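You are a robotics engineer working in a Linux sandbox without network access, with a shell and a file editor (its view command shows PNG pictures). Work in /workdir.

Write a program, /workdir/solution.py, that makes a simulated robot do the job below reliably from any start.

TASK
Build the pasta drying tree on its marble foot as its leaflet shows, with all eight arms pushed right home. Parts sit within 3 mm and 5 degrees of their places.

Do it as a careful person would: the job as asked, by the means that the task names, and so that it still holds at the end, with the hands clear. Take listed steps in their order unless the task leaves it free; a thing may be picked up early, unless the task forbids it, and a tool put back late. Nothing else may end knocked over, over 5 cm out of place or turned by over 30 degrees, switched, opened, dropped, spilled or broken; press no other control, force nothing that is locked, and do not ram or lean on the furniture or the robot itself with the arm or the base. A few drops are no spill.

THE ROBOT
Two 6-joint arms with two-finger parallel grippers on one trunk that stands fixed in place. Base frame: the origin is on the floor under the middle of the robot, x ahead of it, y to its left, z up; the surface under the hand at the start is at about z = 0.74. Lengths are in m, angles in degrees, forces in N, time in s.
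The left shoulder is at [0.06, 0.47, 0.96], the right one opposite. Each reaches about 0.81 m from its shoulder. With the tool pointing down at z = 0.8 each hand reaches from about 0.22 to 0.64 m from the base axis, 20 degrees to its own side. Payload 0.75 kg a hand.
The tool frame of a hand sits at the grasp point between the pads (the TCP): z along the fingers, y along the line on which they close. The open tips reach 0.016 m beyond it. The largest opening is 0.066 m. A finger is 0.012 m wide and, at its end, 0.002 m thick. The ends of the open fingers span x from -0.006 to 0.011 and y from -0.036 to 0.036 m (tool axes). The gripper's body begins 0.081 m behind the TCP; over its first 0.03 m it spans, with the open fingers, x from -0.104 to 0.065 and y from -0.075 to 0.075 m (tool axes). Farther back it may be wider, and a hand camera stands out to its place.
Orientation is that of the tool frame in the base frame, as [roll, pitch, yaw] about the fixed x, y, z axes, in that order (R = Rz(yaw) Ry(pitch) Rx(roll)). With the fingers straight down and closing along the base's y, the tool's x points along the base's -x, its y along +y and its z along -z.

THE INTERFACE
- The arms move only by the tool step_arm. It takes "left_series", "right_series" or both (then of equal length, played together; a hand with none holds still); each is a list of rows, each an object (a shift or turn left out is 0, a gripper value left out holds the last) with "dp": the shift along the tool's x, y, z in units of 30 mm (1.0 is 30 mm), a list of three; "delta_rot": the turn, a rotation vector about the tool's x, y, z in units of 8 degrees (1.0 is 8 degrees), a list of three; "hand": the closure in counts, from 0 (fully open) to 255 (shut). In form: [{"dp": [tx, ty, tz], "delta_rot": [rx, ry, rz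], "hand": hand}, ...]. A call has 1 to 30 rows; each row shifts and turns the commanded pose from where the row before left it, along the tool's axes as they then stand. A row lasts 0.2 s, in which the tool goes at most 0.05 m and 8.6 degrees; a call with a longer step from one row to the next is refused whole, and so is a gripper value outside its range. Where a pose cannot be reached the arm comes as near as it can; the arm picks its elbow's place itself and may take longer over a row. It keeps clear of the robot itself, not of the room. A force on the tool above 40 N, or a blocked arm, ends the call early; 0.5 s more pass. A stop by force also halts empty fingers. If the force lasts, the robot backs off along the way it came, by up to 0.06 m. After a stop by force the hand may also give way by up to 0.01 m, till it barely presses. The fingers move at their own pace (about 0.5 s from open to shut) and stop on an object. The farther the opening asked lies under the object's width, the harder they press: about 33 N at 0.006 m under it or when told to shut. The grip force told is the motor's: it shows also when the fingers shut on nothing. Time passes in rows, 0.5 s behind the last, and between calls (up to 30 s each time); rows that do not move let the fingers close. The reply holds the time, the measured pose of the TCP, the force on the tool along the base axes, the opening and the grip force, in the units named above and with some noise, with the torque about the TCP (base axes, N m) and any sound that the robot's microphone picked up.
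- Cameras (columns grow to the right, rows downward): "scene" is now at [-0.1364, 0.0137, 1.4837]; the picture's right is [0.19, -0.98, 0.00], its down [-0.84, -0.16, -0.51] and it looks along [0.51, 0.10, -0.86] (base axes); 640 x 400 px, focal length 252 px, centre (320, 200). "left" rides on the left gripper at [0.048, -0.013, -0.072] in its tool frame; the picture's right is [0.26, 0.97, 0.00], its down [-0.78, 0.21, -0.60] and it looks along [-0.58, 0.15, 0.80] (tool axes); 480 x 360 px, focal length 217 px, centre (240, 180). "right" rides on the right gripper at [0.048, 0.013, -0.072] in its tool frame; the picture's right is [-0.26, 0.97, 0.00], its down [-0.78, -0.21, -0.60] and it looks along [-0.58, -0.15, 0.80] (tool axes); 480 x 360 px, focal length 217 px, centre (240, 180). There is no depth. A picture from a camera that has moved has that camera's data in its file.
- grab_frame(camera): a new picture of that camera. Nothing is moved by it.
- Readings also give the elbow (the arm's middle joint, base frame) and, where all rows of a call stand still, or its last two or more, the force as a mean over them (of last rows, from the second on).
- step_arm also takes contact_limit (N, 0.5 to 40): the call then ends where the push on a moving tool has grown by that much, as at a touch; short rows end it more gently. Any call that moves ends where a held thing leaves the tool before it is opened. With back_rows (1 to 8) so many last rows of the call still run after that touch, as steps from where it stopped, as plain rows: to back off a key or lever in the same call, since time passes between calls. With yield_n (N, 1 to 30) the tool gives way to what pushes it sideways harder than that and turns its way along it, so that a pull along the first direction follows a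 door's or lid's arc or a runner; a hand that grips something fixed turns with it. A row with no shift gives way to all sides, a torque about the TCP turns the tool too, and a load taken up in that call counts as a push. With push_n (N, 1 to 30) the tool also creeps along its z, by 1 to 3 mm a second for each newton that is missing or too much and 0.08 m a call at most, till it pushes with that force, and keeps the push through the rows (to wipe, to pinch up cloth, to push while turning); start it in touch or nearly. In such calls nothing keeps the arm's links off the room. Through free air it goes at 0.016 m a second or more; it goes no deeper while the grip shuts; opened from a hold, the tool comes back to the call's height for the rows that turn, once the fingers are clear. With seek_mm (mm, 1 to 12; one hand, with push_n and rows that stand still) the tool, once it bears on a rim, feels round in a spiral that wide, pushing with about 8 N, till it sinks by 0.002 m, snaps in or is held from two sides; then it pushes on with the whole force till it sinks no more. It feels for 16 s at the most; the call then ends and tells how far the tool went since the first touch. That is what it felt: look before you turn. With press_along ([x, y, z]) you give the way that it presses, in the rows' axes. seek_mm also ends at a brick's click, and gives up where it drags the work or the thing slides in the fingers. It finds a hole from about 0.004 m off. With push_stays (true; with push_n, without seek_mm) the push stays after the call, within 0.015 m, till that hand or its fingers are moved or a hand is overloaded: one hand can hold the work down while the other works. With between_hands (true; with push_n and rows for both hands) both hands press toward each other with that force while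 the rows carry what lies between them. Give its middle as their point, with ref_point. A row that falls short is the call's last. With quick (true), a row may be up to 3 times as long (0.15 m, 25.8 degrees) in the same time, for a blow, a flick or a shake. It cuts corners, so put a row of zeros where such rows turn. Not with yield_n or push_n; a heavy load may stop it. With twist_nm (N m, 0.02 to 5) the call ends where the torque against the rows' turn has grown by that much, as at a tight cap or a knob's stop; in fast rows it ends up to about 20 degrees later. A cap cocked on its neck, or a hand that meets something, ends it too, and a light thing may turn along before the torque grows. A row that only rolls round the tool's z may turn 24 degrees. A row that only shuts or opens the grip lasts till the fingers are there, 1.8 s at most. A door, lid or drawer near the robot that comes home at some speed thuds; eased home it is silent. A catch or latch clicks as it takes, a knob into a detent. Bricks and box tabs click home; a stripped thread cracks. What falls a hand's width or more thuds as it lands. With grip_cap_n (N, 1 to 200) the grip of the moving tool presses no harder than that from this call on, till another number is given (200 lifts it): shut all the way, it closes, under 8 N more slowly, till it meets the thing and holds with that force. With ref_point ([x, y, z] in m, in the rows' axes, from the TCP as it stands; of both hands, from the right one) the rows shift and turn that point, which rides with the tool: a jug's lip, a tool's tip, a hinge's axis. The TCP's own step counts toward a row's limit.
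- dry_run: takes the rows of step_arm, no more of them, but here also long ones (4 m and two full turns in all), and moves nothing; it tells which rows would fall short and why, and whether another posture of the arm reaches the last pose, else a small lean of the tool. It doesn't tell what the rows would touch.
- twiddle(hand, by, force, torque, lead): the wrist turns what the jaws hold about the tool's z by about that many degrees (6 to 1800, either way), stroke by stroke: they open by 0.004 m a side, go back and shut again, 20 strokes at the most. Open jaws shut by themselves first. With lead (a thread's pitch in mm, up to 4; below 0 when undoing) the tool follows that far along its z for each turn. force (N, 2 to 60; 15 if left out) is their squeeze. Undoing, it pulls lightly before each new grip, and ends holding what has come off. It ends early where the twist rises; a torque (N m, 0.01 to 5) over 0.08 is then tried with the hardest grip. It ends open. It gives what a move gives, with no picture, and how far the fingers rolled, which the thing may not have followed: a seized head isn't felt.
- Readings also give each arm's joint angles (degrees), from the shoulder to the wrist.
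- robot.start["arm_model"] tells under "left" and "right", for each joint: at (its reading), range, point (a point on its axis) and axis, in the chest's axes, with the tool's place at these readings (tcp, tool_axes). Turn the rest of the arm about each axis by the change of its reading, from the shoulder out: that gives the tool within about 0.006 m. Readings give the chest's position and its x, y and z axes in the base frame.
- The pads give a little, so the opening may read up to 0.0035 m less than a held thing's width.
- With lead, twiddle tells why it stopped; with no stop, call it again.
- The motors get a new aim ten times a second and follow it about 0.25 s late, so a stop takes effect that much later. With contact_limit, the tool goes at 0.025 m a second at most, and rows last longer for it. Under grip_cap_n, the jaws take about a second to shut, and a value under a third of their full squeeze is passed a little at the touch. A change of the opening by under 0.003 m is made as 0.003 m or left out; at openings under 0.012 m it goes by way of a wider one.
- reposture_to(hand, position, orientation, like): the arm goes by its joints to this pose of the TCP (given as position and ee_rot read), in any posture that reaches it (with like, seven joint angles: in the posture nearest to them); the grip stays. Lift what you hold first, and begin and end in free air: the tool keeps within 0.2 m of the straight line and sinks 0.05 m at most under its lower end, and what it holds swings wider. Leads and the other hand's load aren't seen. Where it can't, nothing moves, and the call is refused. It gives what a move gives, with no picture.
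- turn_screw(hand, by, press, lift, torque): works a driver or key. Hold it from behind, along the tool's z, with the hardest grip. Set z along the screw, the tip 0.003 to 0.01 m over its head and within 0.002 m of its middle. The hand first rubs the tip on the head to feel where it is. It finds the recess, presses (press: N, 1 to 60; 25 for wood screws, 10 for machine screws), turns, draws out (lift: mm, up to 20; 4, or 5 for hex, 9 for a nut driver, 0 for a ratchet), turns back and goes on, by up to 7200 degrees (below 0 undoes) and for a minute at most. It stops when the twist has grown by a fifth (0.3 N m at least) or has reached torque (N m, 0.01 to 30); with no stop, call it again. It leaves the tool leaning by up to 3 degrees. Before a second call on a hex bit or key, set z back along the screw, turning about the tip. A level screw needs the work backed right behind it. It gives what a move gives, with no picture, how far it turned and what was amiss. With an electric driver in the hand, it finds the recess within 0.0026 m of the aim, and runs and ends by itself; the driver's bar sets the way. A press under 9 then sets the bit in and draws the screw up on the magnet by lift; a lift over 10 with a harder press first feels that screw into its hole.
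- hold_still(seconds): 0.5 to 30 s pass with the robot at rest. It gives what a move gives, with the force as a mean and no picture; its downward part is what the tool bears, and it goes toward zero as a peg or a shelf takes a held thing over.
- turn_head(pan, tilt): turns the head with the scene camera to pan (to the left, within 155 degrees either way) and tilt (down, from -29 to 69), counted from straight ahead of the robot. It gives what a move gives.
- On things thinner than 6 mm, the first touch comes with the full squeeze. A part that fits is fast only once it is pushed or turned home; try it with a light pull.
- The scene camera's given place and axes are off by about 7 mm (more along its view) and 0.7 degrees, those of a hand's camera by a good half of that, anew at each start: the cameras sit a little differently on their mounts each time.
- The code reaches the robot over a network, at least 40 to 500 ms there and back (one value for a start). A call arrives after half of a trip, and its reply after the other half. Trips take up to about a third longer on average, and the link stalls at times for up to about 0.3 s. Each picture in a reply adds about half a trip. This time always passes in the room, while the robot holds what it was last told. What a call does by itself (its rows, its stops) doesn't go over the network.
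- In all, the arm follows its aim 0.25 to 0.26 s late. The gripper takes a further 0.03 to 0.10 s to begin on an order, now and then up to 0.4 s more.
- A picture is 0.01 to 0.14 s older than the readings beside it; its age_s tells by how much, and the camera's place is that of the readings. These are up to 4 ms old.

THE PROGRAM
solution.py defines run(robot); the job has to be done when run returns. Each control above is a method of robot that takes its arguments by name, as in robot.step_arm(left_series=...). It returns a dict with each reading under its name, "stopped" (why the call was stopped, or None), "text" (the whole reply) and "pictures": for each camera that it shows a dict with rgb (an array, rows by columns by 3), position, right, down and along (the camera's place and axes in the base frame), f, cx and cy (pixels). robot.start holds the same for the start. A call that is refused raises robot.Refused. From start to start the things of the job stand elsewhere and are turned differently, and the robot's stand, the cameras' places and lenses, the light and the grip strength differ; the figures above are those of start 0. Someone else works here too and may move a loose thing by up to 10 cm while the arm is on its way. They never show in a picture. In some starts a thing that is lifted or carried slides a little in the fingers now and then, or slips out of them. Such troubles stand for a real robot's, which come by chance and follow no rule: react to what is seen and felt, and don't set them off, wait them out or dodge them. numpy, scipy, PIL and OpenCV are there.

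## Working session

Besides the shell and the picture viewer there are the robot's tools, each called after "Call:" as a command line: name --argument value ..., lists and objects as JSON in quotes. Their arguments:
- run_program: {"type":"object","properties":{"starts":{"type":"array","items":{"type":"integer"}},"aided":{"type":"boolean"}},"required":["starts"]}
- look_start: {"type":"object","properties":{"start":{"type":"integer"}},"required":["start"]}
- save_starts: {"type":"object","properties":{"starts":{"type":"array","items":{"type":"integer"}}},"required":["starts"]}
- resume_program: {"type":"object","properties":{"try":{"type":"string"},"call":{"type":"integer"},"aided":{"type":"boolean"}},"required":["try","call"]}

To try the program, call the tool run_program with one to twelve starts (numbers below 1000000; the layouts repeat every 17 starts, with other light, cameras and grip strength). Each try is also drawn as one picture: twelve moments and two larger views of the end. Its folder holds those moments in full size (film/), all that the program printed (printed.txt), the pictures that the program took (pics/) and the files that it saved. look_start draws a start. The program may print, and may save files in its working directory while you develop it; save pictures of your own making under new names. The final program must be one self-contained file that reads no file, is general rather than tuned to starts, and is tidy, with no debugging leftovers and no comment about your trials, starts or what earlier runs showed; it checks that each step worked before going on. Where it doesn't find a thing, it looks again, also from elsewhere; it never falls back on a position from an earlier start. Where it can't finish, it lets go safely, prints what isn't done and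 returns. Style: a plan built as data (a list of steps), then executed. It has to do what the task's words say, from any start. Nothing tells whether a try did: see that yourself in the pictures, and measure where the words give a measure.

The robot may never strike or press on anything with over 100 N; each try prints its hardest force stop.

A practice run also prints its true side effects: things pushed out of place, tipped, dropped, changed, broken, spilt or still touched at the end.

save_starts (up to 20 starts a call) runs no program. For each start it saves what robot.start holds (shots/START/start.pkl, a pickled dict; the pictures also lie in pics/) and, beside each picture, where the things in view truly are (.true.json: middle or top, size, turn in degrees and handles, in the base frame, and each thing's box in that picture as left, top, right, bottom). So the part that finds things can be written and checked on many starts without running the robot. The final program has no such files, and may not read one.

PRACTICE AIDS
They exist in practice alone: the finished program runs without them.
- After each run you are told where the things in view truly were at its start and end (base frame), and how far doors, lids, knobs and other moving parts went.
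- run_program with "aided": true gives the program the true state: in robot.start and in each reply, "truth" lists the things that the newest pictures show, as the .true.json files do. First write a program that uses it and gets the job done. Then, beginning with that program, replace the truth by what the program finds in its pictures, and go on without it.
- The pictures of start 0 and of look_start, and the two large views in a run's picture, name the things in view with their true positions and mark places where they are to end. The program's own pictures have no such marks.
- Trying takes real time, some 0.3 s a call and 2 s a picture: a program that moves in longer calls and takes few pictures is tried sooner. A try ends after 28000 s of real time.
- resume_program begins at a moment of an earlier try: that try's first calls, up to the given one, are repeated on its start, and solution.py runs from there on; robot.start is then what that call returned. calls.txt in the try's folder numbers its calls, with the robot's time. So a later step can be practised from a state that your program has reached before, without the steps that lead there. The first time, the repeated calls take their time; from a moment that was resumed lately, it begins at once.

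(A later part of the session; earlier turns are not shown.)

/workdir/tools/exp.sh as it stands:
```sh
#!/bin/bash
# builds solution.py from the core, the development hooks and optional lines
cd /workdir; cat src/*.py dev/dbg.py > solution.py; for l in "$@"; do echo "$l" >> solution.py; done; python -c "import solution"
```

```bash
cd /workdir; cat src/40_belief.py src/45_sight.py
```

```text
# ------------------------------------------------------------------ belief

class Belief:
    """A Kalman filter over a tree of frames: the arms' errors, the cameras and the parts."""

    def __init__(self):
        self.nodes, self.P = [], np.zeros((0, 0))

    def add(self, node):
        self.nodes.append(node)
        self.P = np.pad(self.P, (0, 6))
        return slice(len(self.P) - 6, len(self.P))

    def relative(self, node, other):
        """The pose of node in other's frame, and how it varies with the filter's state."""
        T, there = node.world(), other.world()
        axes = spatial(there[:3, :3], T[:3, 3])
        return inverse(there) @ T, np.linalg.solve(axes, node.rates() - other.rates())

    def learn(self, node, other, T, information, pull=np.zeros(6)):
        """Takes in that node was measured at T in other's frame."""
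        done = np.zeros(len(self.P))
        for _ in range(3):
            now, G = self.relative(node, other)
            gain = self.P @ G.T @ np.linalg.inv(np.eye(6) + information @ G @ self.P @ G.T)
            change = gain @ (information @ (gap(T, now) + G @ done) + pull)
            for each in self.nodes:
                each.correct((change - done)[each.states])
            done = change
        self.P -= gain @ information @ G @ self.P
        self.P = (self.P + self.P.T) / 2


class Node:
    """A frame whose pose on its parent is known with some doubt."""

    def __init__(self, belief, parent=None, T=np.eye(4), doubt=spread(0, 0)):
        self.belief, self.states = belief, belief.add(self)
        self.place(parent, T, doubt)

    def place(self, parent, T, doubt):
        self.parent, self.T = parent, T
        P = self.belief.P
        P[self.states], P[:, self.states] = 0, 0
        P[self.states, self.states] = doubt

    def blur(self, doubt):
        self.belief.P[self.states, self.states] += doubt

    def hand_over(self, parent):
        """Hangs the frame on another parent without moving it."""
        self.T, G = self.belief.relative(self, parent)
        F = np.eye(len(self.belief.P))
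        F[self.states] = G
        self.parent, self.belief.P = parent, F @ self.belief.P @ F.T

    def correct(self, change):
        self.T = nudge(self.T, change)

    def world(self):
        return self.T if self.parent is None else self.parent.world() @ self.T

    def own_rates(self):
        return spatial(self.parent.world()[:3, :3], self.world()[:3, 3])

    def rates(self):
        """The frame's twist in the world for a change in each of the filter's states."""
        if self.parent is None:
            return np.zeros((6, len(self.belief.P)))
        rates = self.parent.rates()
        rates[:, self.states] = self.own_rates()
        return rates

    @property
    def at(self):
        return self.world()[:3, 3]


class Camera(Node):
    tints = ()  # the table top's colours as this camera has shown them


class Part(Node):
    """A part: lost (no parent), loose in the room, in a hand, or fitted at a seat of its host."""

    def __init__(self, belief, name, kind):
        super().__init__(belief)
        self.name, self.kind, self.shape = name, KINDS[kind], KINDS[kind].shape
        self.is_arm, self.skin = kind == "arm", skin(self.shape.hulls)
        self.width = self.kind.grip[1] * MM
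        self.opening = 0.026 if self.is_arm else min(self.width + 0.032, 0.066)
        self.end = shift(0, 0, -HALF_ARM * self.is_arm)  # the end that goes into the fit
        self.depth = HOLE_DEPTH if self.is_arm else TENON
        self.slack, self.host, self.seat, self.home = spread(0, 0), None, None, False
        self.origin = None  # the pose from which it was picked up
        self.misses = self.presses = 0  # how often it failed to go in, and was pressed again

    @property
    def tip(self):
        return self.T @ self.end

    def in_pads(self, mm, degrees):
        """The covariance of its pose in the hand, for these deviations about the finger pads."""
        lever = spatial(np.eye(3), PAD[:3, 3] - self.T[:3, 3])
        return lever @ spread(mm, degrees) @ lever.T

    def axial(self, mm, degrees):
        """The covariance of its pose, for these deviations along and about its own axis."""
        axes = np.kron(np.eye(2), self.T[:3, :3])
        return axes @ spread([0, 0, mm], [0, 0, degrees]) @ axes.T

    def put(self, parent, T, doubt, slack):
        """slack is how far it may turn out to have shifted there."""
        self.place(parent, T, doubt)
        self.slack = slack

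    def lose(self):
        """Gives up its place; its pose remains as a hint."""
        self.place(None, self.world(), spread(0, 0))
        self.host, self.home = None, False

    def in_seat(self, mm, degrees):
        """The covariance of its pose on its host, for these deviations about its seated end."""
        lever = spatial(self.seat[:3, :3], self.seat[:3, :3] @ (self.end[:3, 3] + UP * self.depth / 2))
        return lever @ spread(mm, degrees) @ lever.T

    def play(self):
        return self.in_seat(0.4, [0.7, 0.7, PLAY])

    def reseat(self):
        pivot = self.end @ shift(UP * self.depth / 2)
        rest = self.seat @ pivot @ frame(about_y(DROOP * self.is_arm)) @ inverse(pivot)
        self.put(self.host, rest, self.play(), self.in_seat([2, 2, 6], 3))

    def offset(self):
        """Its pose as seen from its seat."""
        return inverse(self.host.world() @ self.seat) @ self.world()

    def top_seats(self):
        return [frame(about_z(turn), UP * self.shape.height) for turn in (0, 90, 180, 270)]

    def hole_seats(self):
        along = shift(self.shape.radius - HOLE_DEPTH + HALF_ARM, 0, HOLE_Z)
        return [frame(about_z(self.kind.first_hole + turn)) @ along @ LYING for turn in (0, 90, 180, 270)]

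    def twins(self):
        """Turns that leave a loose arm looking the same, each with the drawback of gripping it after that."""
        if not self.is_arm or self.host:
            return [(0, np.eye(4))]
        axis = self.world()[:3, 2]
        ends = [about_z(heading(way)) @ about_y(np.arccos(way[2]) / DEG) for way in (axis, -axis)]
        return [(abs(roll) / 10, frame(self.world()[:3, :3].T @ R @ about_z(roll)))
                for R in ends for roll in (0, -15, 15, -30, 30)]

    def grasps(self):
        """Tool poses in the part's frame, each with its drawback."""
        if self.is_arm:
            return [(abs(tilt - 35) / 10 + behind / 15 + rise,
                     inverse(LYING) @ pointing([behind * MM, 0, rise * MM], 180, tilt) @ inverse(PAD))
                    for behind, tilt, rise in product((14, 40), (15, 25, 35, 45), (0, 4, 7))]
        sides = range(0, 360, 90 if self.kind.first_hole is None else 45)
        return [(abs(tilt - 33) / 10 + 2 * (side % 90 == self.kind.first_hole),
                 pointing(UP * self.kind.grip[0] * MM, side, tilt) @ inverse(PAD))
                for side, tilt in product(sides, range(-35, 170, 10))]

    def fills(self, width):
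        """Whether fingers that stopped at this width can be holding it."""
        return -5 * MM < width - self.width < 3.5 * MM

    def below(self):
        """The parts that it stands on, from the foot up."""
        return [*self.host.below(), self.host] if self.host else []

    def rides_on(self, node):
        return self.parent is node or isinstance(self.parent, Part) and self.parent.rides_on(node)

    def hulls(self, T):
        return [carry(T @ self.world(), hull) for hull in self.shape.hulls]


class Linkage(Node):
    """An arm's six joints; its states are the errors of their readings."""

    UPPER, FORE, HAND = np.array([0.06, 0, 0.3]), 0.3, 0.2
    LOW, HIGH = np.array([-170, -100, 10, -172, 8, -172]), np.array([170, 66, 170, 172, 122, 172])

    def __init__(self, belief, base):
        super().__init__(belief, base, doubt=np.diag(np.array([1.2, 0.7, 0.7, 3, 2, 3]) * DEG) ** 2)
        self.read, self.errors = np.zeros(6), np.zeros(6)

    @classmethod
    def links(cls, q):
        """Axis and a point on it for each joint, and the tool's pose, from the shoulder."""
        turret = about_z(q[0])
        fore = turret @ about_y(q[1] + q[2])
        elbow = turret @ about_y(q[1]) @ cls.UPPER
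        wrist = elbow + fore[:, 2] * cls.FORE
        rolled = fore @ about_z(q[3])
        R = rolled @ about_y(q[4]) @ about_z(q[5])
        axes = np.array([UP, turret[:, 1], turret[:, 1], fore[:, 2], rolled[:, 1], R[:, 2]])
        points = np.array([0 * UP, 0 * UP, elbow, wrist, wrist, wrist])
        return axes, points, frame(R, wrist + R[:, 2] * cls.HAND)

    @classmethod
    def solve(cls, T):
        """Joint angles for a tool pose from the shoulder; None if it is out of reach."""
        wrist = T[:3, 3] - cls.HAND * T[:3, 2]
        upper, kink = np.linalg.norm(cls.UPPER), np.arctan2(cls.UPPER[0], cls.UPPER[2])
        cosine = (wrist @ wrist - upper ** 2 - cls.FORE ** 2) / (2 * upper * cls.FORE)
        if abs(cosine) > 1:
            return None
        bend = np.arccos(cosine)
        lean = np.arctan2(np.hypot(*wrist[:2]), wrist[2])
        lean -= np.arctan2(cls.FORE * np.sin(bend), upper + cls.FORE * cosine)
        M = (about_z(heading(wrist)) @ about_y((lean + bend) / DEG)).T @ T[:3, :3]
        return np.array([heading(wrist) * DEG, lean - kink, bend + kink, np.arctan2(M[1, 2], M[0, 2]),
                         np.arccos(np.clip(M[2, 2], -1, 1)), np.arctan2(M[2, 1], -M[2, 0])]) / DEG

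    def correct(self, change):
        self.errors = self.errors + change / DEG

    def world(self):
        return self.parent.world() @ self.links(self.read + self.errors)[2]

    def own_rates(self):
        axes, points, _ = self.links(self.read + self.errors)
        base = self.parent.world()
        axes = axes @ base[:3, :3].T
        return np.c_[np.cross(carry(base, points), axes), axes].T


# ------------------------------------------------------------------- sight

ON_TABLE = spread([5, 5, 0.1], [0.05, 0.05, 6])
TUMBLED = spread([5, 5, 6], [5, 5, 6])


class Table:
    """The free strip of table top between its front edge and the two leaflet stands."""

    def __init__(self, view):
        grid = self.grid(0.15, 0.95, -0.7, 0.7, 5 * MM)
        mask = view.on_plane(view.colour("table", self.grid(0.3, 0.6, -0.35, 0.4, 0.01).reshape(-1, 3)), grid) > 0.5
        mask = cv2.morphologyEx(mask.astype(np.uint8), cv2.MORPH_OPEN, np.ones((3, 3)))
        _, labels, sizes, _ = cv2.connectedComponentsWithStats(cv2.dilate(mask, np.ones((5, 5))))
        if len(sizes) < 2 or sizes[1:, 4].max() < 4000:
            raise Trouble("the table top is not to be seen")
        mask = (mask > 0) & (labels == 1 + sizes[1:, 4].argmax())
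        used = mask.sum(0) > 4
        x, y = np.where(mask, grid[..., 0], np.nan)[:, used], grid[0, used, 1]
        self.right, self.left, self.middle = y.min(), y.max(), (y.min() + y.max()) / 2
        self.front = np.percentile(np.nanmin(x, axis=0), 30)
        self.backs = [np.percentile(np.nanmax(x, axis=0)[side], 65) for side in (y > self.middle, y <= self.middle)]
        self.rack = None

    @staticmethod
    def grid(x0, x1, y0, y1, step):
        x, y = np.mgrid[x0:x1:step, y0:y1:step]
        return np.dstack([x, y, np.full_like(x, TABLE)])

    def inset(self, points):
        """How far inside the strip these points lie."""
        x, y = points[..., 0], points[..., 1]
        back = np.where(y > self.middle, *self.backs)
        return np.min([x - self.front, back - x, self.left - y, y - self.right], axis=0)

    def spots(self, step, margin):
        points = self.grid(0.17, 0.95, -0.7, 0.7, step).reshape(-1, 3)
        return points[self.inset(points) > margin]

    def on_rack(self, point):
        return self.rack is None or (abs(carry(inverse(self.rack), point)[:2]) < [0.04, 0.14]).all()

    def clearance(self, points):
        """Distance to the top and the rack, and to the robot's own platform and the stands.

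        The left stand leans toward the robot, the right one away from it.
        """
        x, y, z = points.T
        over, below = z - (TABLE + 0.27), [z - TABLE]
        if self.rack is not None:
            local = carry(inverse(self.rack), points)
            below += [np.maximum(corners[0] - local, local - corners[-1]).max(1) for corners in RACK_BLOCKS]
        beside = [np.maximum(x - 0.175, z - 0.835),
                  np.max([self.backs[0] - x, over, self.middle - 0.02 - y], axis=0),
                  np.maximum((self.backs[1] - x + 0.55 * (z - TABLE)) * 0.87, over)]
        return np.min(below), np.min(beside)


class Sight:
    """Finds parts in pictures and keeps the belief in line with them."""

    def __init__(self):
        self.belief = Belief()
        self.room = Node(self.belief)
        self.parts = {name: Part(self.belief, name, name) for name in KINDS if name != "arm"}
        self.parts.update({f"arm {n}": Part(self.belief, f"arm {n}", "arm") for n in range(1, 9)})
        self.table = None
        self.random = np.random.default_rng(0)

    def known(self, but=()):
        return [part for part in self.parts.values() if part.parent is not None and part not in but]

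    def loose(self):
        return [part for part in self.known() if part.parent is self.room]

    def blockers(self, view, part):
        """The other parts that may hide some of this one."""
        back = inverse(view.camera.world())
        ray = unit(carry(back, part.at)) if part.parent else None
        others = [(other.shape, back @ other.world()) for other in self.known([part])]
        return [(shape, T) for shape, T in others if ray is None or np.linalg.norm(np.cross(ray, T[:3, 3])) < 0.25]

    def expectation(self, view, part):
        """The part's pose in the camera's frame, its doubt, and the map from the axes of the part's parent."""
        T, G = self.belief.relative(part, view.camera)
        axes = (inverse(view.camera.world()) @ part.parent.world())[:3, :3]
        return T, G @ self.belief.P @ G.T + spread(0.3, 0.2), np.kron(np.eye(2), axes)

    def best_fit(self, view, part, expected, doubt, poses=None):
        """The best fit within doubt of the expected pose, or near the given poses."""
        others = self.blockers(view, part)
        span = 3 * view.f * np.sqrt(doubt[0, 0] + doubt[1, 1]) / max(expected[2, 3], 0.05)
        starts = [expected]
        if poses is not None:
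            starts = view.search(part.shape, poses, 10, others)[:4]
        elif span > 7:
            draws = self.random.multivariate_normal(np.zeros(6), doubt, 24)
            starts += view.search(part.shape, starts + [nudge(expected, x) for x in draws], min(span, 30), others)[:2]
        return max((view.fit(part.shape, T, expected, doubt, others) for T in starts),
                   key=lambda fit: fit.merit, default=Fit(expected))

    def absorb(self, view, part, fit):
        """Learns from a fit, allowing for edges that all lie a little off."""
        ray, distance = unit(fit.T[:3, 3]), np.linalg.norm(fit.T[:3, 3])
        floor = spread(0.15 * distance / view.f / MM, 0.2)
        floor[:3, :3] += np.outer(ray, ray) * (0.15 * distance ** 2 / view.f / max(part.shape.radius, 0.015)) ** 2
        damp = np.linalg.inv(np.eye(6) + fit.information @ floor)
        self.belief.learn(part, view.camera, fit.T, damp @ fit.information, damp @ fit.pull)

    @staticmethod
    def plausible(T, expected, doubt):
        miss = gap(T, expected)
        return miss @ np.linalg.solve(doubt, miss) < 25

    def track(self, view, part, slack=None, poses=None):
        """Measures a part about where it is believed to be, or within its slack. Returns whether it is there."""
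        slack = part.slack if slack is None else slack
        expected, doubt, axes = self.expectation(view, part)
        fit = self.best_fit(view, part, expected, doubt)
        fits = fit.count >= 16 and fit.share >= 0.55 and self.plausible(fit.T, expected, doubt)
        if poses or fit.count >= 16 and (not fits or fit.share < 0.8):
            doubt = doubt + axes @ slack @ axes.T
            wider = self.best_fit(view, part, expected, doubt, poses)
            if (wider.share >= 0.6 and wider.merit > (1.1 * fit.merit + 4 if fits else 0.15 * fit.count + 4)
                    and self.plausible(wider.T, expected, doubt)):
                part.blur(slack)
                fit, fits = wider, True
        if fits:
            self.absorb(view, part, fit)
        return fits

    def shown(self, view, part):
        """The share of the part's edges that the picture should show."""
        T = inverse(view.camera.world()) @ part.world()
        return len(view.edges(part.shape, T, self.blockers(view, part))[0]) / len(part.shape.outline(inverse(T)[:3, 3])[0])

    def vanished(self, view, part):
        """Whether a loose part's place is in plain view and shows nothing of its colour."""
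        if np.linalg.norm(part.at - view.camera.at) > 0.3 or self.shown(view, part) < 0.7:
            return False
        body = view.cover(part.hulls(inverse(view.camera.world()))) & view.free
        return view.colour(part.kind.colour, self.table.spots(0.01, 0.01))[body].mean() < 0.1

    def reconsider(self, view, part):
        """Tries the poses in which a loose part looks much the same. Returns by how much it was turned."""
        T, others = self.belief.relative(part, view.camera)[0], self.blockers(view, part)
        starts = [T, *(T @ like for like in part.kind.likenesses)]
        now, *fits = [view.fit(part.shape, start, start, spread(1, 3), others, (3, 2, 2)) for start in starts]
        best = max(fits, key=lambda fit: fit.share, default=now)
        if best.share < now.share + 0.015:
            return 0
        change = inverse(T) @ best.T
        turn = heading(change[:3, 0]) * (not part.is_arm)
        part.T = part.T @ frame(about_z(turn), UP * change[2, 3] * part.is_arm)
        part.blur(part.axial(2 * part.is_arm, 3))
        self.track(view, part)
        return abs(turn)

    def resting(self, part, tumbled):
        """The poses in which the part can rest on the table at the origin."""
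        for tilt in part.kind.rests if tumbled else part.kind.rests[:1]:
            faces = (0, 45) if 0 < tilt < 180 and len(part.shape.hulls[0]) == 16 else (0,)
            yaws = range(0, 180, 3) if part.is_arm else range(0, 360, 10) if 0 < tilt < 180 else (0,)
            for face, yaw in product(faces, yaws):
                R = about_z(yaw) @ about_y(tilt) @ about_z(face)
                height = -(np.vstack(part.shape.hulls) @ R[2]).min()
                yield frame(R, [0, 0, RACK_HEIGHT if part.is_arm and not tumbled else 0 if tilt == 0 else height])

    def candidates(self, view, part, tumbled=False, count=3):
        """The likeliest poses of a part in the room by its colour, away from the other known parts."""
        spots, paint = self.table.spots(4 * MM, part.shape.radius - 0.04), self.paint(view, part)
        if view.camera.parent is not self.room:
            spots = spots[np.linalg.norm(spots - view.camera.at, axis=1) < 0.44]
        inner, shell = part.shape.filling(-3 * MM), part.shape.filling(8 * MM)
        found = []
        for rest in self.resting(part, tumbled):
            middle = carry(rest, inner.mean(0))
            near = spots[view.on_plane(paint, spots + middle + rest[:3, 2] * 0.008) > 0.3]
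            inside, around = (view.on_plane(paint, near[:, None] + carry(rest, p)).mean(1) for p in (inner, shell))
            score = inside - 0.7 * around
            found += [(score[k], shift(near[k]) @ rest) for k in np.argsort(-score)[:200] if score[k] > 0.25]
        chosen = []
        for _, T in sorted(found, key=lambda entry: -entry[0]):
            middle = carry(T, inner.mean(0))
            if all(np.linalg.norm(carry(other, inner) - middle, axis=1).min() > 0.018 for other in chosen):
                chosen.append(T)
                if len(chosen) == count:
                    break
        return chosen

    def convincing(self, view, part, fit):
        """Whether a fit shows the whole part from near, on the table, and standing out by its colour."""
        whole = len(part.shape.outline(inverse(fit.T)[:3, 3])[0])
        if (fit.share < 0.65 or fit.count < (0.75 if part.is_arm else 0.65) * whole
                or np.linalg.norm(fit.T[:3, 3]) > 0.42 or self.table.inset((view.camera.world() @ fit.T)[:3, 3]) < -0.03):
            return False
        hulls = [carry(fit.T, hull) for hull in part.shape.hulls]
        paint, body = self.paint(view, part), view.cover(hulls)
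        inside = ~(cv2.dilate((~body).astype(np.uint8), np.ones((3, 3))) > 0) & view.free
        around = view.cover(hulls, 5) & ~view.cover(hulls, 2) & view.free
        contrast = paint[inside].mean() - paint[around].mean() if inside.any() and around.any() else 0
        return contrast > (0.7 if part.kind.colour == "wood" else 0.5)

    def paint(self, view, part):
        """How much each pixel has the part's colour, leaving out the other known parts."""
        back = inverse(view.camera.world())
        hulls = [hull for other in self.known([part]) for hull in other.hulls(back)]
        return view.colour(part.kind.colour, self.table.spots(0.01, 0.01)) * ~view.cover(hulls, 1)

    def identify(self, view, part, T, tumbled=False):
        """Looks for the part's edges at a candidate pose; if they are there, that is where it now is."""
        flat = T[2, 2] > 0.99 and not part.is_arm
        slack = ON_TABLE if flat else TUMBLED
        before = part.parent, part.T, part.slack, self.belief.P.copy()
        was = self.expectation(view, part)[:2] if part.parent is self.room else None
        resting = ON_TABLE if flat or part.is_arm and not tumbled else TUMBLED
        part.put(self.room, T, resting + spread([15, 15, 0], [0, 0, 40]), slack)
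        expected, doubt, _ = self.expectation(view, part)
        yaws = range(-45, 45, 6) if abs(T[2, 2]) > 0.99 else (-6, -3, 0, 3, 6)
        back = inverse(view.camera.world())
        fit = self.best_fit(view, part, expected, doubt, [back @ nudge(T, np.r_[0, 0, 0, UP * a * DEG]) for a in yaws])
        seen = self.convincing(view, part, fit) and self.plausible(fit.T, expected, doubt)
        if seen and was and flat:
            same = [fit.T @ frame(about_z(a)) for a in range(0, 360, 90)]
            same = [T for T in same if self.plausible(T, *was)]
            if same:
                part.parent, part.T, part.slack, self.belief.P = before
                fit = fit._replace(T=same[0])
        if seen:
            self.absorb(view, part, fit)
            self.reconsider(view, part)
        else:
            part.parent, part.T, part.slack, self.belief.P = before
        return seen

    def find(self, view, part, tumbled=False):
        return any(self.identify(view, part, T, tumbled) for T in self.candidates(view, part, tumbled))

    def find_arms(self, view):
        """Adds the loose arms that the picture shows, on the rack or off it, to the known ones."""
        lost = [part for part in self.parts.values() if part.is_arm and part.parent is None]
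        for tumbled in (False,) if self.table.rack is None else (False, True):
            for T in self.candidates(view, lost[0], tumbled, len(lost) + 2) if lost else ():
                if lost and (tumbled or self.table.on_rack(T[:3, 3])) and self.identify(view, lost[0], T, tumbled):
                    lost.pop(0)
```

```bash
cd /workdir; cat src/50_arm.py src/55_space.py src/60_cell.py; cat dev/dbg.py
```

```text
# -------------------------------------------------------------------- arms

class Arm:
    """One arm. Poses are true ones: the known errors of its readings and its friction are made up for.

    Where a method takes tip, it is that frame, given in the tool's, which goes to the pose T.
    """

    WOBBLE = spread(0.5, 0.3)

    def __init__(self, cell, side):
        self.cell, self.robot, self.side = cell, cell.robot, side
        self.sign = 1 if side == "left" else -1
        self.shoulder = shift(0.06, 0.47 * self.sign, 0.96)
        self.parked = pointing([0.25, 0.5 * self.sign, 1.1], 0, 0)
        belief = cell.belief
        self.linkage = Linkage(belief, Node(belief, cell.room, self.shoulder, spread(8, 0.15)))
        self.tool = Node(belief, self.linkage, doubt=self.WOBBLE)
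        right, down = [0.256 * self.sign, 0.9667, 0], [-0.7756, 0.2055 * self.sign, -0.5968]
        mount = frame(spin(spin_of(np.c_[right, down, np.cross(right, down)])), [0.048, -0.013 * self.sign, -0.0725])
        self.camera = Camera(belief, self.tool, mount, spread(3.5, 0.3))
        self.aim = self.read = self.angles = self.width = self.load = None
        self.way, self.trim = np.zeros(6), np.zeros((2, 6))

    def take(self, reply):
        """Takes in the readings of a reply."""
        roll, pitch, yaw = reply[self.side + "_ee_rot"]
        read = frame(about_z(yaw) @ about_y(pitch) @ about_x(roll), reply[self.side + "_position"])
        if self.read is not None:
            moved = gap(read, self.read)
            keep = np.exp(-np.linalg.norm(moved[:3]) / 0.5 - np.linalg.norm(moved[3:]) / 2)
            P, states = self.cell.belief.P, self.tool.states
            P[states] *= keep
            P[:, states] *= keep
            self.tool.blur(self.WOBBLE * (1 - keep ** 2))
            self.linkage.blur(np.eye(6) * (0.1 * DEG) ** 2 * (1 - keep ** 2))
            self.tool.T = nudge(np.eye(4), keep * gap(self.tool.T, np.eye(4)))
        self.read, self.width, self.angles = read, reply[self.side + "_grip_width"], reply[self.side + "_joint angles"]
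        self.linkage.read = Linkage.solve(inverse(self.shoulder) @ read)

    @property
    def pose(self):
        return self.tool.world()

    def bearing(self, point):
        return heading(point - self.shoulder[:3, 3])

    def distance(self, points):
        return np.linalg.norm((points - self.shoulder[:3, 3])[..., :2], axis=-1)

    def joints_for(self, T):
        """The readings at which the tool truly is at T; None if it can't get there."""
        q = Linkage.solve(inverse(self.linkage.parent.world()) @ T @ inverse(self.tool.T))
        if q is None:
            return None
        q = q - self.linkage.errors
        return q if ((q > Linkage.LOW) & (q < Linkage.HIGH)).all() else None

    def strain(self, T):
        """How awkward a pose is: 0 well inside the joints' ranges, infinite out of reach."""
        q = self.joints_for(T)
        if q is None:
            return np.inf
        beyond = np.array([(65 - q[2]) / 14, (q[2] - 145) / 7, (abs(q[3]) - 90) / 30, (30 - q[4]) / 7,
                           (q[4] - 105) / 5, (abs(q[5]) - 135) / 12]).clip(0)
        return beyond @ beyond + (abs(q[3]) + abs(q[5])) / 250 if beyond.max() < 2.5 else np.inf

    def lag(self, q, way):
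        """How far each joint rests from its command, under gravity, after moving this way."""
        load = np.sin(q[1] * DEG + 0.2) + 0.6 * np.sin((q[1] + q[2]) * DEG)
        lean = Linkage.links(q)[2][:3, 2] @ level(q[0])
        sag = np.array([0, 0.05 + 1.05 * load + 0.2 * lean, 0.45, -0.4 * np.sin(q[3] * DEG), 0.15 * lean, 0])
        friction = np.array([0.11, 0.5 + 0.5 * load, 0.32, 0.15, 0.2, 0.2])
        return sag - way * friction + (self.trim[0] * (1 + way) + self.trim[1] * (1 - way)) / 2

    def command(self, q, way=np.zeros(6)):
        """The pose to command for these readings; with no way given, the joints neither push nor creep."""
        return self.shoulder @ Linkage.links(q - self.lag(q, way))[2]

    def commands(self, path):
        """The commands that lead the joints through a list of readings."""
        aims, last, self.way = [], self.linkage.read, np.zeros(6)
        for q in path:
            moves = abs(q - last) > 0.03
            self.way, last = np.where(moves, np.sign(q - last), self.way), np.where(moves, q, last)
            aims.append(self.command(q, self.way))
        return aims

    def send(self, aims):
        """Commands these poses, a row each."""
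        rows = []
        for aim in aims:
            step = gap(aim, self.aim)
            count = int(max(np.linalg.norm(step[:3]) / 0.045, np.linalg.norm(step[3:]) / (8 * DEG))) + 1
            for _ in range(count):
                axes = self.aim[:3, :3].T
                self.aim = nudge(self.aim, step / count)
                rows.append({"dp": (axes @ step[:3] / count / 0.03).tolist(),
                             "delta_rot": (axes @ step[3:] / count / (8 * DEG)).tolist()})
        for k in range(0, len(rows), 30):
            self.play(rows[k:k + 30])

    def play(self, rows):
        reply = self.cell.take(self.robot.step_arm(**{self.side + "_series": rows}))
        stopped = reply["stopped"] or "commanded pose is now" in reply["text"]
        if stopped:
            self.reset(self.command(self.linkage.read))
        self.cell.feel()
        if stopped:
            raise Trouble(f"the {self.side} arm was stopped")

    def reset(self, T):
        """Commands a pose outright, so that the commanded pose is known again."""
        R = T[:3, :3]
        angles = [heading([R[2, 2], R[2, 1]]), -np.arcsin(R[2, 0]) / DEG, heading(R[:, 0])]
        try:
            reply = self.robot.reposture_to(hand=self.side, position=T[:3, 3].tolist(), orientation=angles,
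                                            like=self.angles)
        except self.robot.Refused:
            self.aim = self.read
        else:
            self.cell.take(reply)
            self.aim = self.read if reply["stopped"] else T

    def line(self, start, T, pace, tip):
        """Joint readings along the straight way from start to T, pace apart."""
        step = gap(T, start)
        count = int(max(np.linalg.norm(step[:3]), np.linalg.norm(step[3:]) * 0.2) / pace) + 1
        path = [self.joints_for(nudge(start, step * (k + 1) / count) @ inverse(tip)) for k in range(count)]
        if any(q is None for q in path):
            raise Trouble(f"the {self.side} arm can't reach a pose")
        return path

    def follow(self, path):
        aims = self.commands(path)
        self.send(aims + [aims[-1]] * 2 + [self.command(path[-1])])

    def glide(self, T, pace=0.012, tip=np.eye(4)):
        self.follow(self.line(self.pose @ tip, T, pace, tip))

    def push(self, poses, tip):
        """Moves the command on through these poses, wherever the tip is held up, and keeps the force."""
        aims = self.commands([q for a, b in zip(poses, poses[1:]) for q in self.line(a, b, 2.5 * MM, tip)])
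        self.send(aims + [aims[-1]])

    def relax(self):
        self.send([self.command(self.linkage.read)])

    def miss(self, T, tip=np.eye(4)):
        step = gap(T, self.pose @ tip)
        return max(np.linalg.norm(step[:3]), np.linalg.norm(step[3:]) * 0.08)

    def settle(self, T, tip=np.eye(4), within=1.2 * MM):
        """Homes in on T through free air, learning the joints' friction on the way."""
        for _ in range(4):
            if self.miss(T, tip) < within:
                return
            path = self.line(self.pose @ tip, T, 0.01, tip)
            self.follow(path)
            off = (self.linkage.read - path[-1]) * abs(self.way)
            self.trim[(self.way < 0).astype(int), np.arange(6)] += np.clip(0.35 * off, -0.2, 0.2)

    def grip(self, width):
        if abs(width - self.width) > 3 * MM:
            self.play([{"hand": int(np.clip(255 * (1 - width / 0.066), 0, 255))}, {}])


# -------------------------------------------------------------- free space

class Space:
    """The room that an arm has between the other things.

    With width given, it is judged for the hand alone at that opening; else as it is, with its load, which may
    have slid down by sag.
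    """

    def __init__(self, cell, arm, width=None, without=(), extra=(), sag=0.0):
        self.arm, self.table = arm, cell.table
        load = [part for part in cell.known() if part.rides_on(arm.tool)]
        hulls = hand_hulls(width or arm.width)
        hulls += [np.vstack([hull, hull - sag * arm.pose[2, :3]])
                  for part in load for hull in part.hulls(inverse(arm.pose)) if width is None]
        self.planes, self.skin = [ConvexHull(hull).equations for hull in hulls], skin(hulls, 0.01)
        self.skin = np.vstack([self.skin, *hulls[:2]])
        other = cell.other(arm)
        forearm = np.linspace(*self.forearm(other, other.linkage.read)[:2], 10)
        self.points = np.vstack([carry(other.pose, skin(hand_hulls(other.width), 0.02)), *extra,
                                 *(forearm + corner for corner in cuboid(*[(-25, 25)] * 3)),
                                 *(carry(part.world(), part.skin) for part in cell.known([*load, *without]))])

    @staticmethod
    def forearm(arm, q):
        """The elbow, the wrist and the tool's pose at these readings."""
        _, points, T = Linkage.links(q + arm.linkage.errors)
        base = arm.linkage.parent.world()
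        return *carry(base, points[2:4]), base @ T @ arm.tool.T

    def room(self, q):
        """The least distance to anything. That to the table top and the rack counts threefold: it is known best."""
        if q is None:
            return -np.inf
        elbow, wrist, T = self.forearm(self.arm, q)
        below, beside = self.table.clearance(carry(T, self.skin))
        forearm = min(from_segment(self.points, elbow, wrist).min(), *self.table.clearance(np.linspace(elbow, wrist, 6)))
        local = carry(inverse(T), self.points)
        local = local[((local > self.skin.min(0) - 0.04) & (local < self.skin.max(0) + 0.04)).all(1)]
        near = [(local @ planes[:, :3].T + planes[:, 3]).max(1).min(initial=0.04) for planes in self.planes]
        return min(3 * below, beside, forearm - 0.045, *near)

    def access(self, T):
        """The least room on the hand's straight way in to T, and above it."""
        poses = [shift(UP * LIFT) @ T, *(T @ shift(0, 0, -back) for back in (0, 0.025, 0.05, APPROACH))]
        return min(self.room(self.arm.joints_for(pose)) for pose in poses)

    def passage(self, a, b):
        """Readings on the way from a to b, the joints moving evenly."""
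        distance = np.linalg.norm(self.forearm(self.arm, a)[2][:3, 3] - self.forearm(self.arm, b)[2][:3, 3])
        return np.linspace(a, b, int(max(abs(b - a).max() / 5, distance / 0.03)) + 2)[1:]

    def route(self, T, margin):
        """Readings that lead to T with room to spare, by way of other poses where need be; None if none do."""
        arm = self.arm
        poses = [T, arm.parked]
        for end in (arm.pose, T):
            axes = about_z(arm.bearing(end[:3, 3]))
            poses += [end @ shift(0, 0, -out) for out in (0.05, 0.12)]
            poses += [shift(axes @ way) @ end for way in
                      ((0, 0, 0.04), (0, 0, 0.1), (0, 0, 0.2), (-0.1, 0, 0.02), (-0.08, 0, 0.15), (-0.15, 0, 0.28),
                       (-0.04, 0.08, 0.03), (-0.04, -0.08, 0.03), (-0.18, 0, 0.05), (-0.2, 0, 0.2))]
        nodes = [arm.linkage.read, *map(arm.joints_for, poses)]
        if nodes[1] is None:
            return None
        ends = [(arm.pose[:3, 3], self.room(nodes[0])), (T[:3, 3], self.room(nodes[1]))]

        def clear(q):
            at = self.forearm(arm, q)[2][:3, 3]
            wanted = (min(room - 3 * MM, room / 2) + 10 * margin * np.linalg.norm(at - end) for end, room in ends)
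            return self.room(q) > min(margin, *wanted)

        nodes = np.array(nodes[:2] + [q for q in nodes[2:] if q is not None and clear(q)])
        lengths = np.linalg.norm((nodes[:, None] - nodes) * [1, 1, 1, 0.4, 0.5, 0.3], axis=2) + 5
        checked = set()
        while True:
            cost, before = dijkstra(lengths, indices=1, return_predecessors=True)
            if np.isinf(cost[0]):
                return None
            legs = [(0, before[0])]
            while legs[-1][1] != 1:
                legs.append((legs[-1][1], before[legs[-1][1]]))
            for a, b in legs:
                if (a, b) not in checked and not all(map(clear, self.passage(nodes[a], nodes[b]))):
                    lengths[a, b] = lengths[b, a] = np.inf
                    break
                checked.add((a, b))
            else:
                return [q for a, b in legs for q in (*self.passage(nodes[a], nodes[b]), nodes[b])]


# --------------------------------------------------------------- work cell

class Cell(Sight):
    """Moves the hands through free air, and looks with them and the head."""

    def __init__(self, robot):
        super().__init__()
        self.robot, self.foot = robot, self.parts["foot"]
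        self.left, self.right = self.arms = Arm(self, "left"), Arm(self, "right")
        self.head = Camera(self.belief)
        self.take(robot.start)

    def other(self, arm):
        return self.right if arm is self.left else self.left

    def take(self, reply):
        for arm in self.arms:
            arm.take(reply)
        return reply

    def feel(self):
        """Checks that the hands still have what they gripped."""
        for arm in self.arms:
            part = arm.load
            if part and not part.fills(arm.width):
                arm.load = None
                if part.host:
                    part.reseat()
                else:
                    part.lose()
                raise Trouble(f"the {part.name} slipped from the {arm.side} hand")

    def travel(self, arm, T):
        if arm.miss(T) < 0.01:
            return
        for sag, margin in ((0.025, 0.02), (0, 0.02), (0, 0.006))[arm.load is None:]:
            path = Space(self, arm, sag=sag).route(T, margin)
            if path:
                return arm.follow(path)
        raise Trouble(f"the {arm.side} arm finds no clear way")

    def park(self, arm):
        if not (arm.load and arm.load.host):
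            self.travel(arm, arm.parked)

    def picture(self, arm):
        """A picture from this hand, with both hands' fingers masked."""
        view = View(self.robot.grab_frame(camera=arm.side)["pictures"][arm.side], arm.camera)
        for each in self.arms:
            T = inverse(arm.camera.world()) @ each.pose
            view.free &= ~view.cover([carry(T, side) for hull in FINGER_HULLS
                                      for side in both_fingers(hull, each.width)], 2)
        return view

    def overview(self):
        """A picture from the head, with the arms out of its way."""
        if self.head.parent is None:
            self.robot.turn_head(pan=0, tilt=50)
        for arm in self.arms if self.table else ():
            self.park(arm)
        picture = self.robot.grab_frame(camera="scene")["pictures"]["scene"]
        if self.head.parent is None:
            axes = spin(spin_of(np.c_[picture["right"], picture["down"], picture["along"]]))
            self.head.place(self.room, frame(axes, picture["position"]), spread(10, 0.8))
        return View(picture, self.head)

    def calibrate(self, arm):
        """Finds how the hand's camera sits, from the open fingers in its picture."""
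        view = self.picture(arm)
        view.free[:] = True
        T, G = self.belief.relative(arm.tool, arm.camera)
        points, _, normals = view.edges(finger_shape(arm.width, FINGER_EDGES[:3]), T)
        dark = cv2.GaussianBlur((view.rgb.max(2) < 90).astype(np.float32), (0, 0), 1.5)
        shifts = np.mgrid[-12:13, -12:13, -12:13].reshape(3, -1).T * MM
        pixels = view.pixels(points[::2] + shifts[:, None])
        contrast = abs(view.sample(dark, pixels + 2.5 * normals[::2]) - view.sample(dark, pixels - 2.5 * normals[::2]))
        start = shift(shifts[contrast.mean(1).argmax()]) @ T
        fit = view.fit(finger_shape(arm.width), start, T, G @ self.belief.P @ G.T + spread(0.1, 0.01))
        if fit.share > 0.7:
            self.belief.learn(arm.tool, arm.camera, fit.T, fit.information, fit.pull)
        return fit.share > 0.7

    def peer(self, arm, point, side=0, height=0.19):
        """A picture of a point from the hand, at this height over it and turned to this side where it can be."""
        options = []
        for rise, turn, tilt in product((0, 0.1, 0.2), (0, -30, 30, -60, 60), (0, 15, -15, 30, 45)):
            T = pointing([0, 0, 0], arm.bearing(point) + side + turn, tilt)
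            eye, ray = carry(T, arm.camera.T[:3, 3]), T[:3, :3] @ about_y(-20)[:, 2]
            distance = (height + rise + eye[2]) / -ray[2]
            T[:3, 3] = point - distance * ray - eye
            options.append((arm.strain(T) + 25 * distance + abs(turn) / 20, T))
        space = Space(self, arm)
        for cost, T in sorted(options, key=lambda option: option[0]):
            if cost < np.inf and space.room(arm.joints_for(T)) > 0.025:
                self.travel(arm, T)
                return self.picture(arm)
        return None

    def scan(self, view, wanted=None):
        """Brings the loose parts in a picture up to date, and looks for the lost ones."""
        for part in self.loose():
            if self.shown(view, part) > 0.5 and not self.track(view, part) and self.vanished(view, part):
                self.mislay(part)
        for part in self.parts.values():
            if part.parent is None and not part.is_arm and not self.find(view, part) and part is wanted:
                self.find(view, part, tumbled=True)
        self.find_arms(view)

    def whereabouts(self, part, overview):
        """Where to look for a lost part: where it last was, where the head sees its colour, and then everywhere."""
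        if part.at[2] > 0:
            yield np.r_[part.at[:2], TABLE]
        for T in self.candidates(overview or self.overview(), part, part.at[2] > 0):
            yield T[:3, 3]
        for y in np.linspace(self.table.left - 0.12, self.table.right + 0.12, 5):
            for x in (self.table.front + 0.07, min(self.table.backs) - 0.1):
                yield np.array([x, y, TABLE])

    def seek(self, part, overview=None):
        """Looks round the table until a lost part is found; of the arms, any one will do."""
        lost = len(self.known())
        for k, point in enumerate(self.whereabouts(part, overview)):
            arm = min(self.arms, key=lambda each: each.distance(point) + (each.load is not None))
            self.park(self.other(arm))
            view = self.peer(arm, point, (0, 25, -25)[k % 3])
            if view:
                self.scan(view, part)
            if part.parent is not None or part.is_arm and len(self.known()) > lost:
                return
        raise Trouble(f"the {part.name} is not to be found")

    def mislay(self, part):
        """Gives up the place of a part and of what is on it; the loose arms go together."""
        for each in self.known():
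            if part in (each, *each.below()) or part.is_arm and each.is_arm and each.parent is part.parent is self.room:
                if each is not part:
                    each.lose()
        part.lose()
        for arm in self.arms:
            if arm.load and arm.load.parent is None:
                arm.load = None

    def confirm(self, arm, part, view=None):
        """Measures a part from where the hand is, and raises if it or its neighbours aren't as they were taken to be."""
        view = view or self.picture(arm)
        if not self.track(view, part):
            self.doubt(arm, part, view)
        if part.host:
            self.track(view, part.host)
        elif self.reconsider(view, part) > 15:
            raise Trouble(f"the {part.name} is turned another way")
        for other in self.loose():
            if other is not part and not other.is_arm and self.vanished(view, other):
                self.mislay(other)
                self.scan(view, other)
                raise Trouble(f"the {other.name} is no longer where it was")

    def doubt(self, arm, part, view):
        """Deals with a part that was not seen in its place: a loose one is looked for, a fitted one looked at again."""
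        for side in (35, -35) if part.host else ():
            view = self.peer(arm, part.at, side, 0.1) or view
            if self.track(view, part):
                break
        else:
            self.mislay(part)
            self.scan(view, part)
        raise Trouble(f"the {part.name} was not seen where it should be")


# development hooks, appended to the program for experiments
import pickle, os, sys, time, traceback
np.set_printoptions(precision=1, suppress=True, linewidth=200)
NAMES={'marble foot':'foot','tall column':'column','dark hub':'dark hub','short spacer':'spacer','teal hub':'teal hub','ball finial':'finial'}
def mmdeg(x): return np.r_[x[:3]/MM,x[3:]/DEG]
class D:
    calls=0; t=0; n=0; reply={}; truth=[]; view=None; cell=None; out=None; resume=None; stop_after=None; fits=[]
def log(*a):
    if D.out is None: D.out=open('log.txt','w')
    _print('[%d %.0fs]'%(D.calls,D.t),*a,file=D.out,flush=True)
_print=print
def print(*a):
    log('##',*a)
    if not str(a[0]).startswith('done'): _print('[%d]'%D.calls,*a)
class Proxy:
    def __init__(s,r): s.r=r; s.start=r.start; s.Refused=r.Refused
    def __getattr__(s,name):
        f=getattr(s.r,name)
        def call(**k):
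            try: r=f(**k)
            except s.Refused as e: D.calls+=1; log('REFUSED',name,e); raise
            D.calls+=1; D.t=r.get('t',D.t); D.reply=r
            if name=='grab_frame' and 'truth' in r: D.truth=r['truth']
            x=[l[:200] for l in r['text'].split('\n') if not l.startswith(('left_','right_','left joints','right joints','chest','head','t:','truth')) and 'stops so far' not in l]
            if x and name!='grab_frame': log('   TEXT',name,x)
            return r
        return call
def wrap_method(cls,name,after=None,before=None):
    f=getattr(cls,name)
    def g(s,*a,**k):
        m=before(s,*a,**k) if before else None
        r=f(s,*a,**k)
        if after: after(s,r,m,*a,**k)
        return r
    setattr(cls,name,g)
def flush_view():
    v=D.view
    if v is None: return
    im=cv2.resize(v.rgb[:,:,::-1],None,fx=2,fy=2,interpolation=cv2.INTER_CUBIC)
    for px,col in v.marks:
        for p in px: cv2.circle(im,tuple(int(x) for x in np.round((p+0.5)*2-0.5)),1,col,-1)
    cv2.imwrite('fit%03d.jpg'%v.n,im if v.camera is D.cell.head else im[::-1,::-1]); D.view=None
def new_view(s,v,m,*a):
    flush_view(); D.n+=1; v.n=D.n; v.marks=[]; D.view=v; dump((s,v.rgb,v.f,v.centre,v.free,v.camera),'pic%03d.pkl'%D.n); log(' pic',v.n,a[0].side if a else 'scene')
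wrap_method(Cell,'picture',new_view); wrap_method(Cell,'overview',new_view)
wrap_method(Sight,'best_fit',lambda s,r,m,*a,**k:D.fits.append(r))
def pre_track(s,view,part,*a): D.fits=[]; return s.belief.relative(part,view.camera)[0] if part.parent else None
def post_track(s,r,m,view,part,*a):
    a=a and np.shape(a[0])==(4,4)
    if not D.fits or D.fits[0].count<5 and not r: return
    if a and not r and D.fits[0].share<0.6: return
    T=s.belief.relative(part,view.camera)[0] if part.parent else D.fits[-1].T
    if not r and a: T=D.fits[-1].T
    view.marks.append((view.edges(part.shape,T,s.blockers(view,part))[1],(0,0,255) if r else (255,0,255)))
    R=view.camera.world()[:3,:3]
    log('    ','ident' if a else 'track',part.name,'OK' if r else 'NO',' '.join('%.2f/%d'%(f.share,f.count) for f in D.fits),mmdeg(np.kron(np.eye(2),R)@gap(T,m)) if m is not None and r else carry(view.camera.world(),T[:3,3])/MM)
wrap_method(Sight,'track',post_track,pre_track); wrap_method(Sight,'identify',post_track,pre_track)
wrap_method(Sight,'reconsider',lambda s,r,m,v,p:log('     reconsider',p.name,mmdeg(gap(inverse(m)@p.T,np.eye(4)))) if not np.allclose(m,p.T) else None,lambda s,v,p:p.T)
wrap_method(Cell,'calibrate',lambda s,r,m,a:log('  calibrate',a.side,r,a.camera.T[:3,3]/MM))
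def F(arm): return np.array(D.reply.get(arm.side+'_ft_force',[0,0,0]))
wrap_method(Arm,'settle',lambda s,r,m,T,tip=np.eye(4),within=0:log('   settle',s.side,D.calls-m,mmdeg(gap(s.pose@tip,T))),lambda s,*a,**k:D.calls)
def post_push(s,r,m,poses,tip):
    q=s.joints_for(poses[-1]@inverse(tip)); p=s.load
    log('   push' if len(poses)<3 else '   rock',s.side,mmdeg(gap(s.pose@tip,poses[-1])),'F',F(s),'other',(s.cell.other(s).pose[:3,3]-m)/MM,'dq10',np.round(10*(s.linkage.read-q)).astype(int),s.way.astype(int),'off',p.offset()[:3,3]/MM if p.host else '')
wrap_method(Arm,'push',post_push,lambda s,*a:s.cell.other(s).pose[:3,3])
wrap_method(Handler,'grasp',lambda s,r,m,arm,part,g,**k:log('  GRASPED',arm.side,part.name,'w %.1f'%(arm.width/MM),'tilt %.0f'%(180-slope_of(arm.pose)),mmdeg(gap(part.T,inverse(g))),'q',arm.linkage.read.round(0)))
wrap_method(Handler,'press',lambda s,r,m,arm,*a:log('  PRESSED',arm.load.name,mmdeg(gap(arm.load.offset(),np.eye(4)))))
def truths():
    T={NAMES.get(t['name'],t['name']):t for t in D.truth}; out=[]
    for n in NAMES.values():
        if n in T and (n=='foot' or T[n]['centre'][2]>0.82): out.append('%s %s y%.0f t%.0f'%(n,[round(x*1000) for x in T[n]['centre']],T[n]['yaw'],T[n]['tilt']))
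    for t in D.truth:
        if t['name']=='drying arm' and t['centre'][2]>0.88:
            h=T.get('dark hub' if t['centre'][2]<0.96 else 'teal hub')
            if h: out.append('d%.0f'%(103-1000*np.hypot(*(np.array(h['centre'])-t['centre'])[:2])))
    return ' | '.join(out)
wrap_method(Handler,'proud',lambda s,r,m,arm,part:log('  PROUD',part.name,'%.1f'%(r/MM),mmdeg(gap(part.offset(),np.eye(4))),truths()))
wrap_method(Builder,'turn',lambda s,r,m,hub,d:log('  TURNED %.0f'%d,'%.1f'%wrap(heading(hub.world()[:3,0])-m),'F',F(s.left),s.foot.at/MM),lambda s,hub,d:heading(hub.world()[:3,0]))
wrap_method(Cell,'confirm',lambda s,r,m,arm,part,*a:log('     truth',truths()) if part.host and D.truth else None)
wrap_method(Builder,'best_workplace',lambda s,r,m:log('  workplace',r/MM,'foot',s.foot.at/MM,'table',np.array([s.table.front,*s.table.backs])/MM))
wrap_method(Handler,'set_down',None,lambda s,arm,T:log('  SET DOWN',arm.load.name,T[:3,3]/MM))
import types
_m=sys.modules['sol']=types.ModuleType('sol')
for _n,_c in list(globals().items()):
    if isinstance(_c,type) and _c.__module__==__name__: _c.__module__='sol'; setattr(_m,_n,_c)
import gzip
class Pk(pickle.Pickler):
    def persistent_id(s,o):
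        if isinstance(o,Proxy): return 'robot'
        for n,k in KINDS.items():
            if o is k: return 'kind:'+n
            if o is k.shape: return 'shape:'+n
def dump(o,f):
    with gzip.open(f,'wb',1) as h: Pk(h).dump(o)
def load(f,robot=None):
    class U(pickle.Unpickler):
        def persistent_load(s,i): return robot if i=='robot' else KINDS[i[5:]] if i[0]=='k' else KINDS[i[6:]].shape
    return U(gzip.open(f) if open(f,'rb').read(2)==b'\x1f\x8b' else open(f,'rb')).load()
def snapshot(b,finished): dump((b,[s.words for s in finished]),'state%04d.pkl'%D.calls)
def run(robot):
    robot=Proxy(robot); t0=time.process_time()
    builder, finished, failures = Builder(robot), set(), Counter()
    if D.resume:
        builder,f=load(D.resume,robot); finished={s for k,s in enumerate(PLAN) if s.words in f or k in f}; builder.robot=robot; D.calls=int(D.resume[-8:-4])
        for a in builder.arms: a.robot=robot
        for p in builder.parts.values(): p.kind=KINDS['arm' if p.is_arm else p.name]; p.shape=p.kind.shape; p.__dict__.setdefault('misses',0); p.__dict__.setdefault('presses',0); p.__dict__.setdefault('origin',None)
    D.cell=builder
    try:
        while True:
            open_steps = [step for step in PLAN if step not in finished or not holds(builder, step)]
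            if not open_steps or failures[open_steps[0]] >= TRIES or sum(failures.values())>=MAXFAIL: break
            step = open_steps[0]; snapshot(builder,finished)
            try:
                step.action(builder, *step.arguments); finished.add(step); print("done:", step.words)
                if D.stop_after==PLAN.index(step): break
            except Trouble as trouble:
                failures[step] += 1; print(f"trouble ({step.words}): {trouble}")
        builder.withdraw()
        for step in open_steps[:1]: print("not done:", step.words)
    except Exception: print(traceback.format_exc()[-900:])
    flush_view(); print('calls',D.calls,'pics',D.n,'cpu %.0f'%(time.process_time()-t0))
MAXFAIL=10
```

```bash
cd /workdir; tools/exp.sh "MAXFAIL=14"; df -h /workdir | tail -1
```

```text
/dev/vda        252G  2.6G   79G   4% /
```

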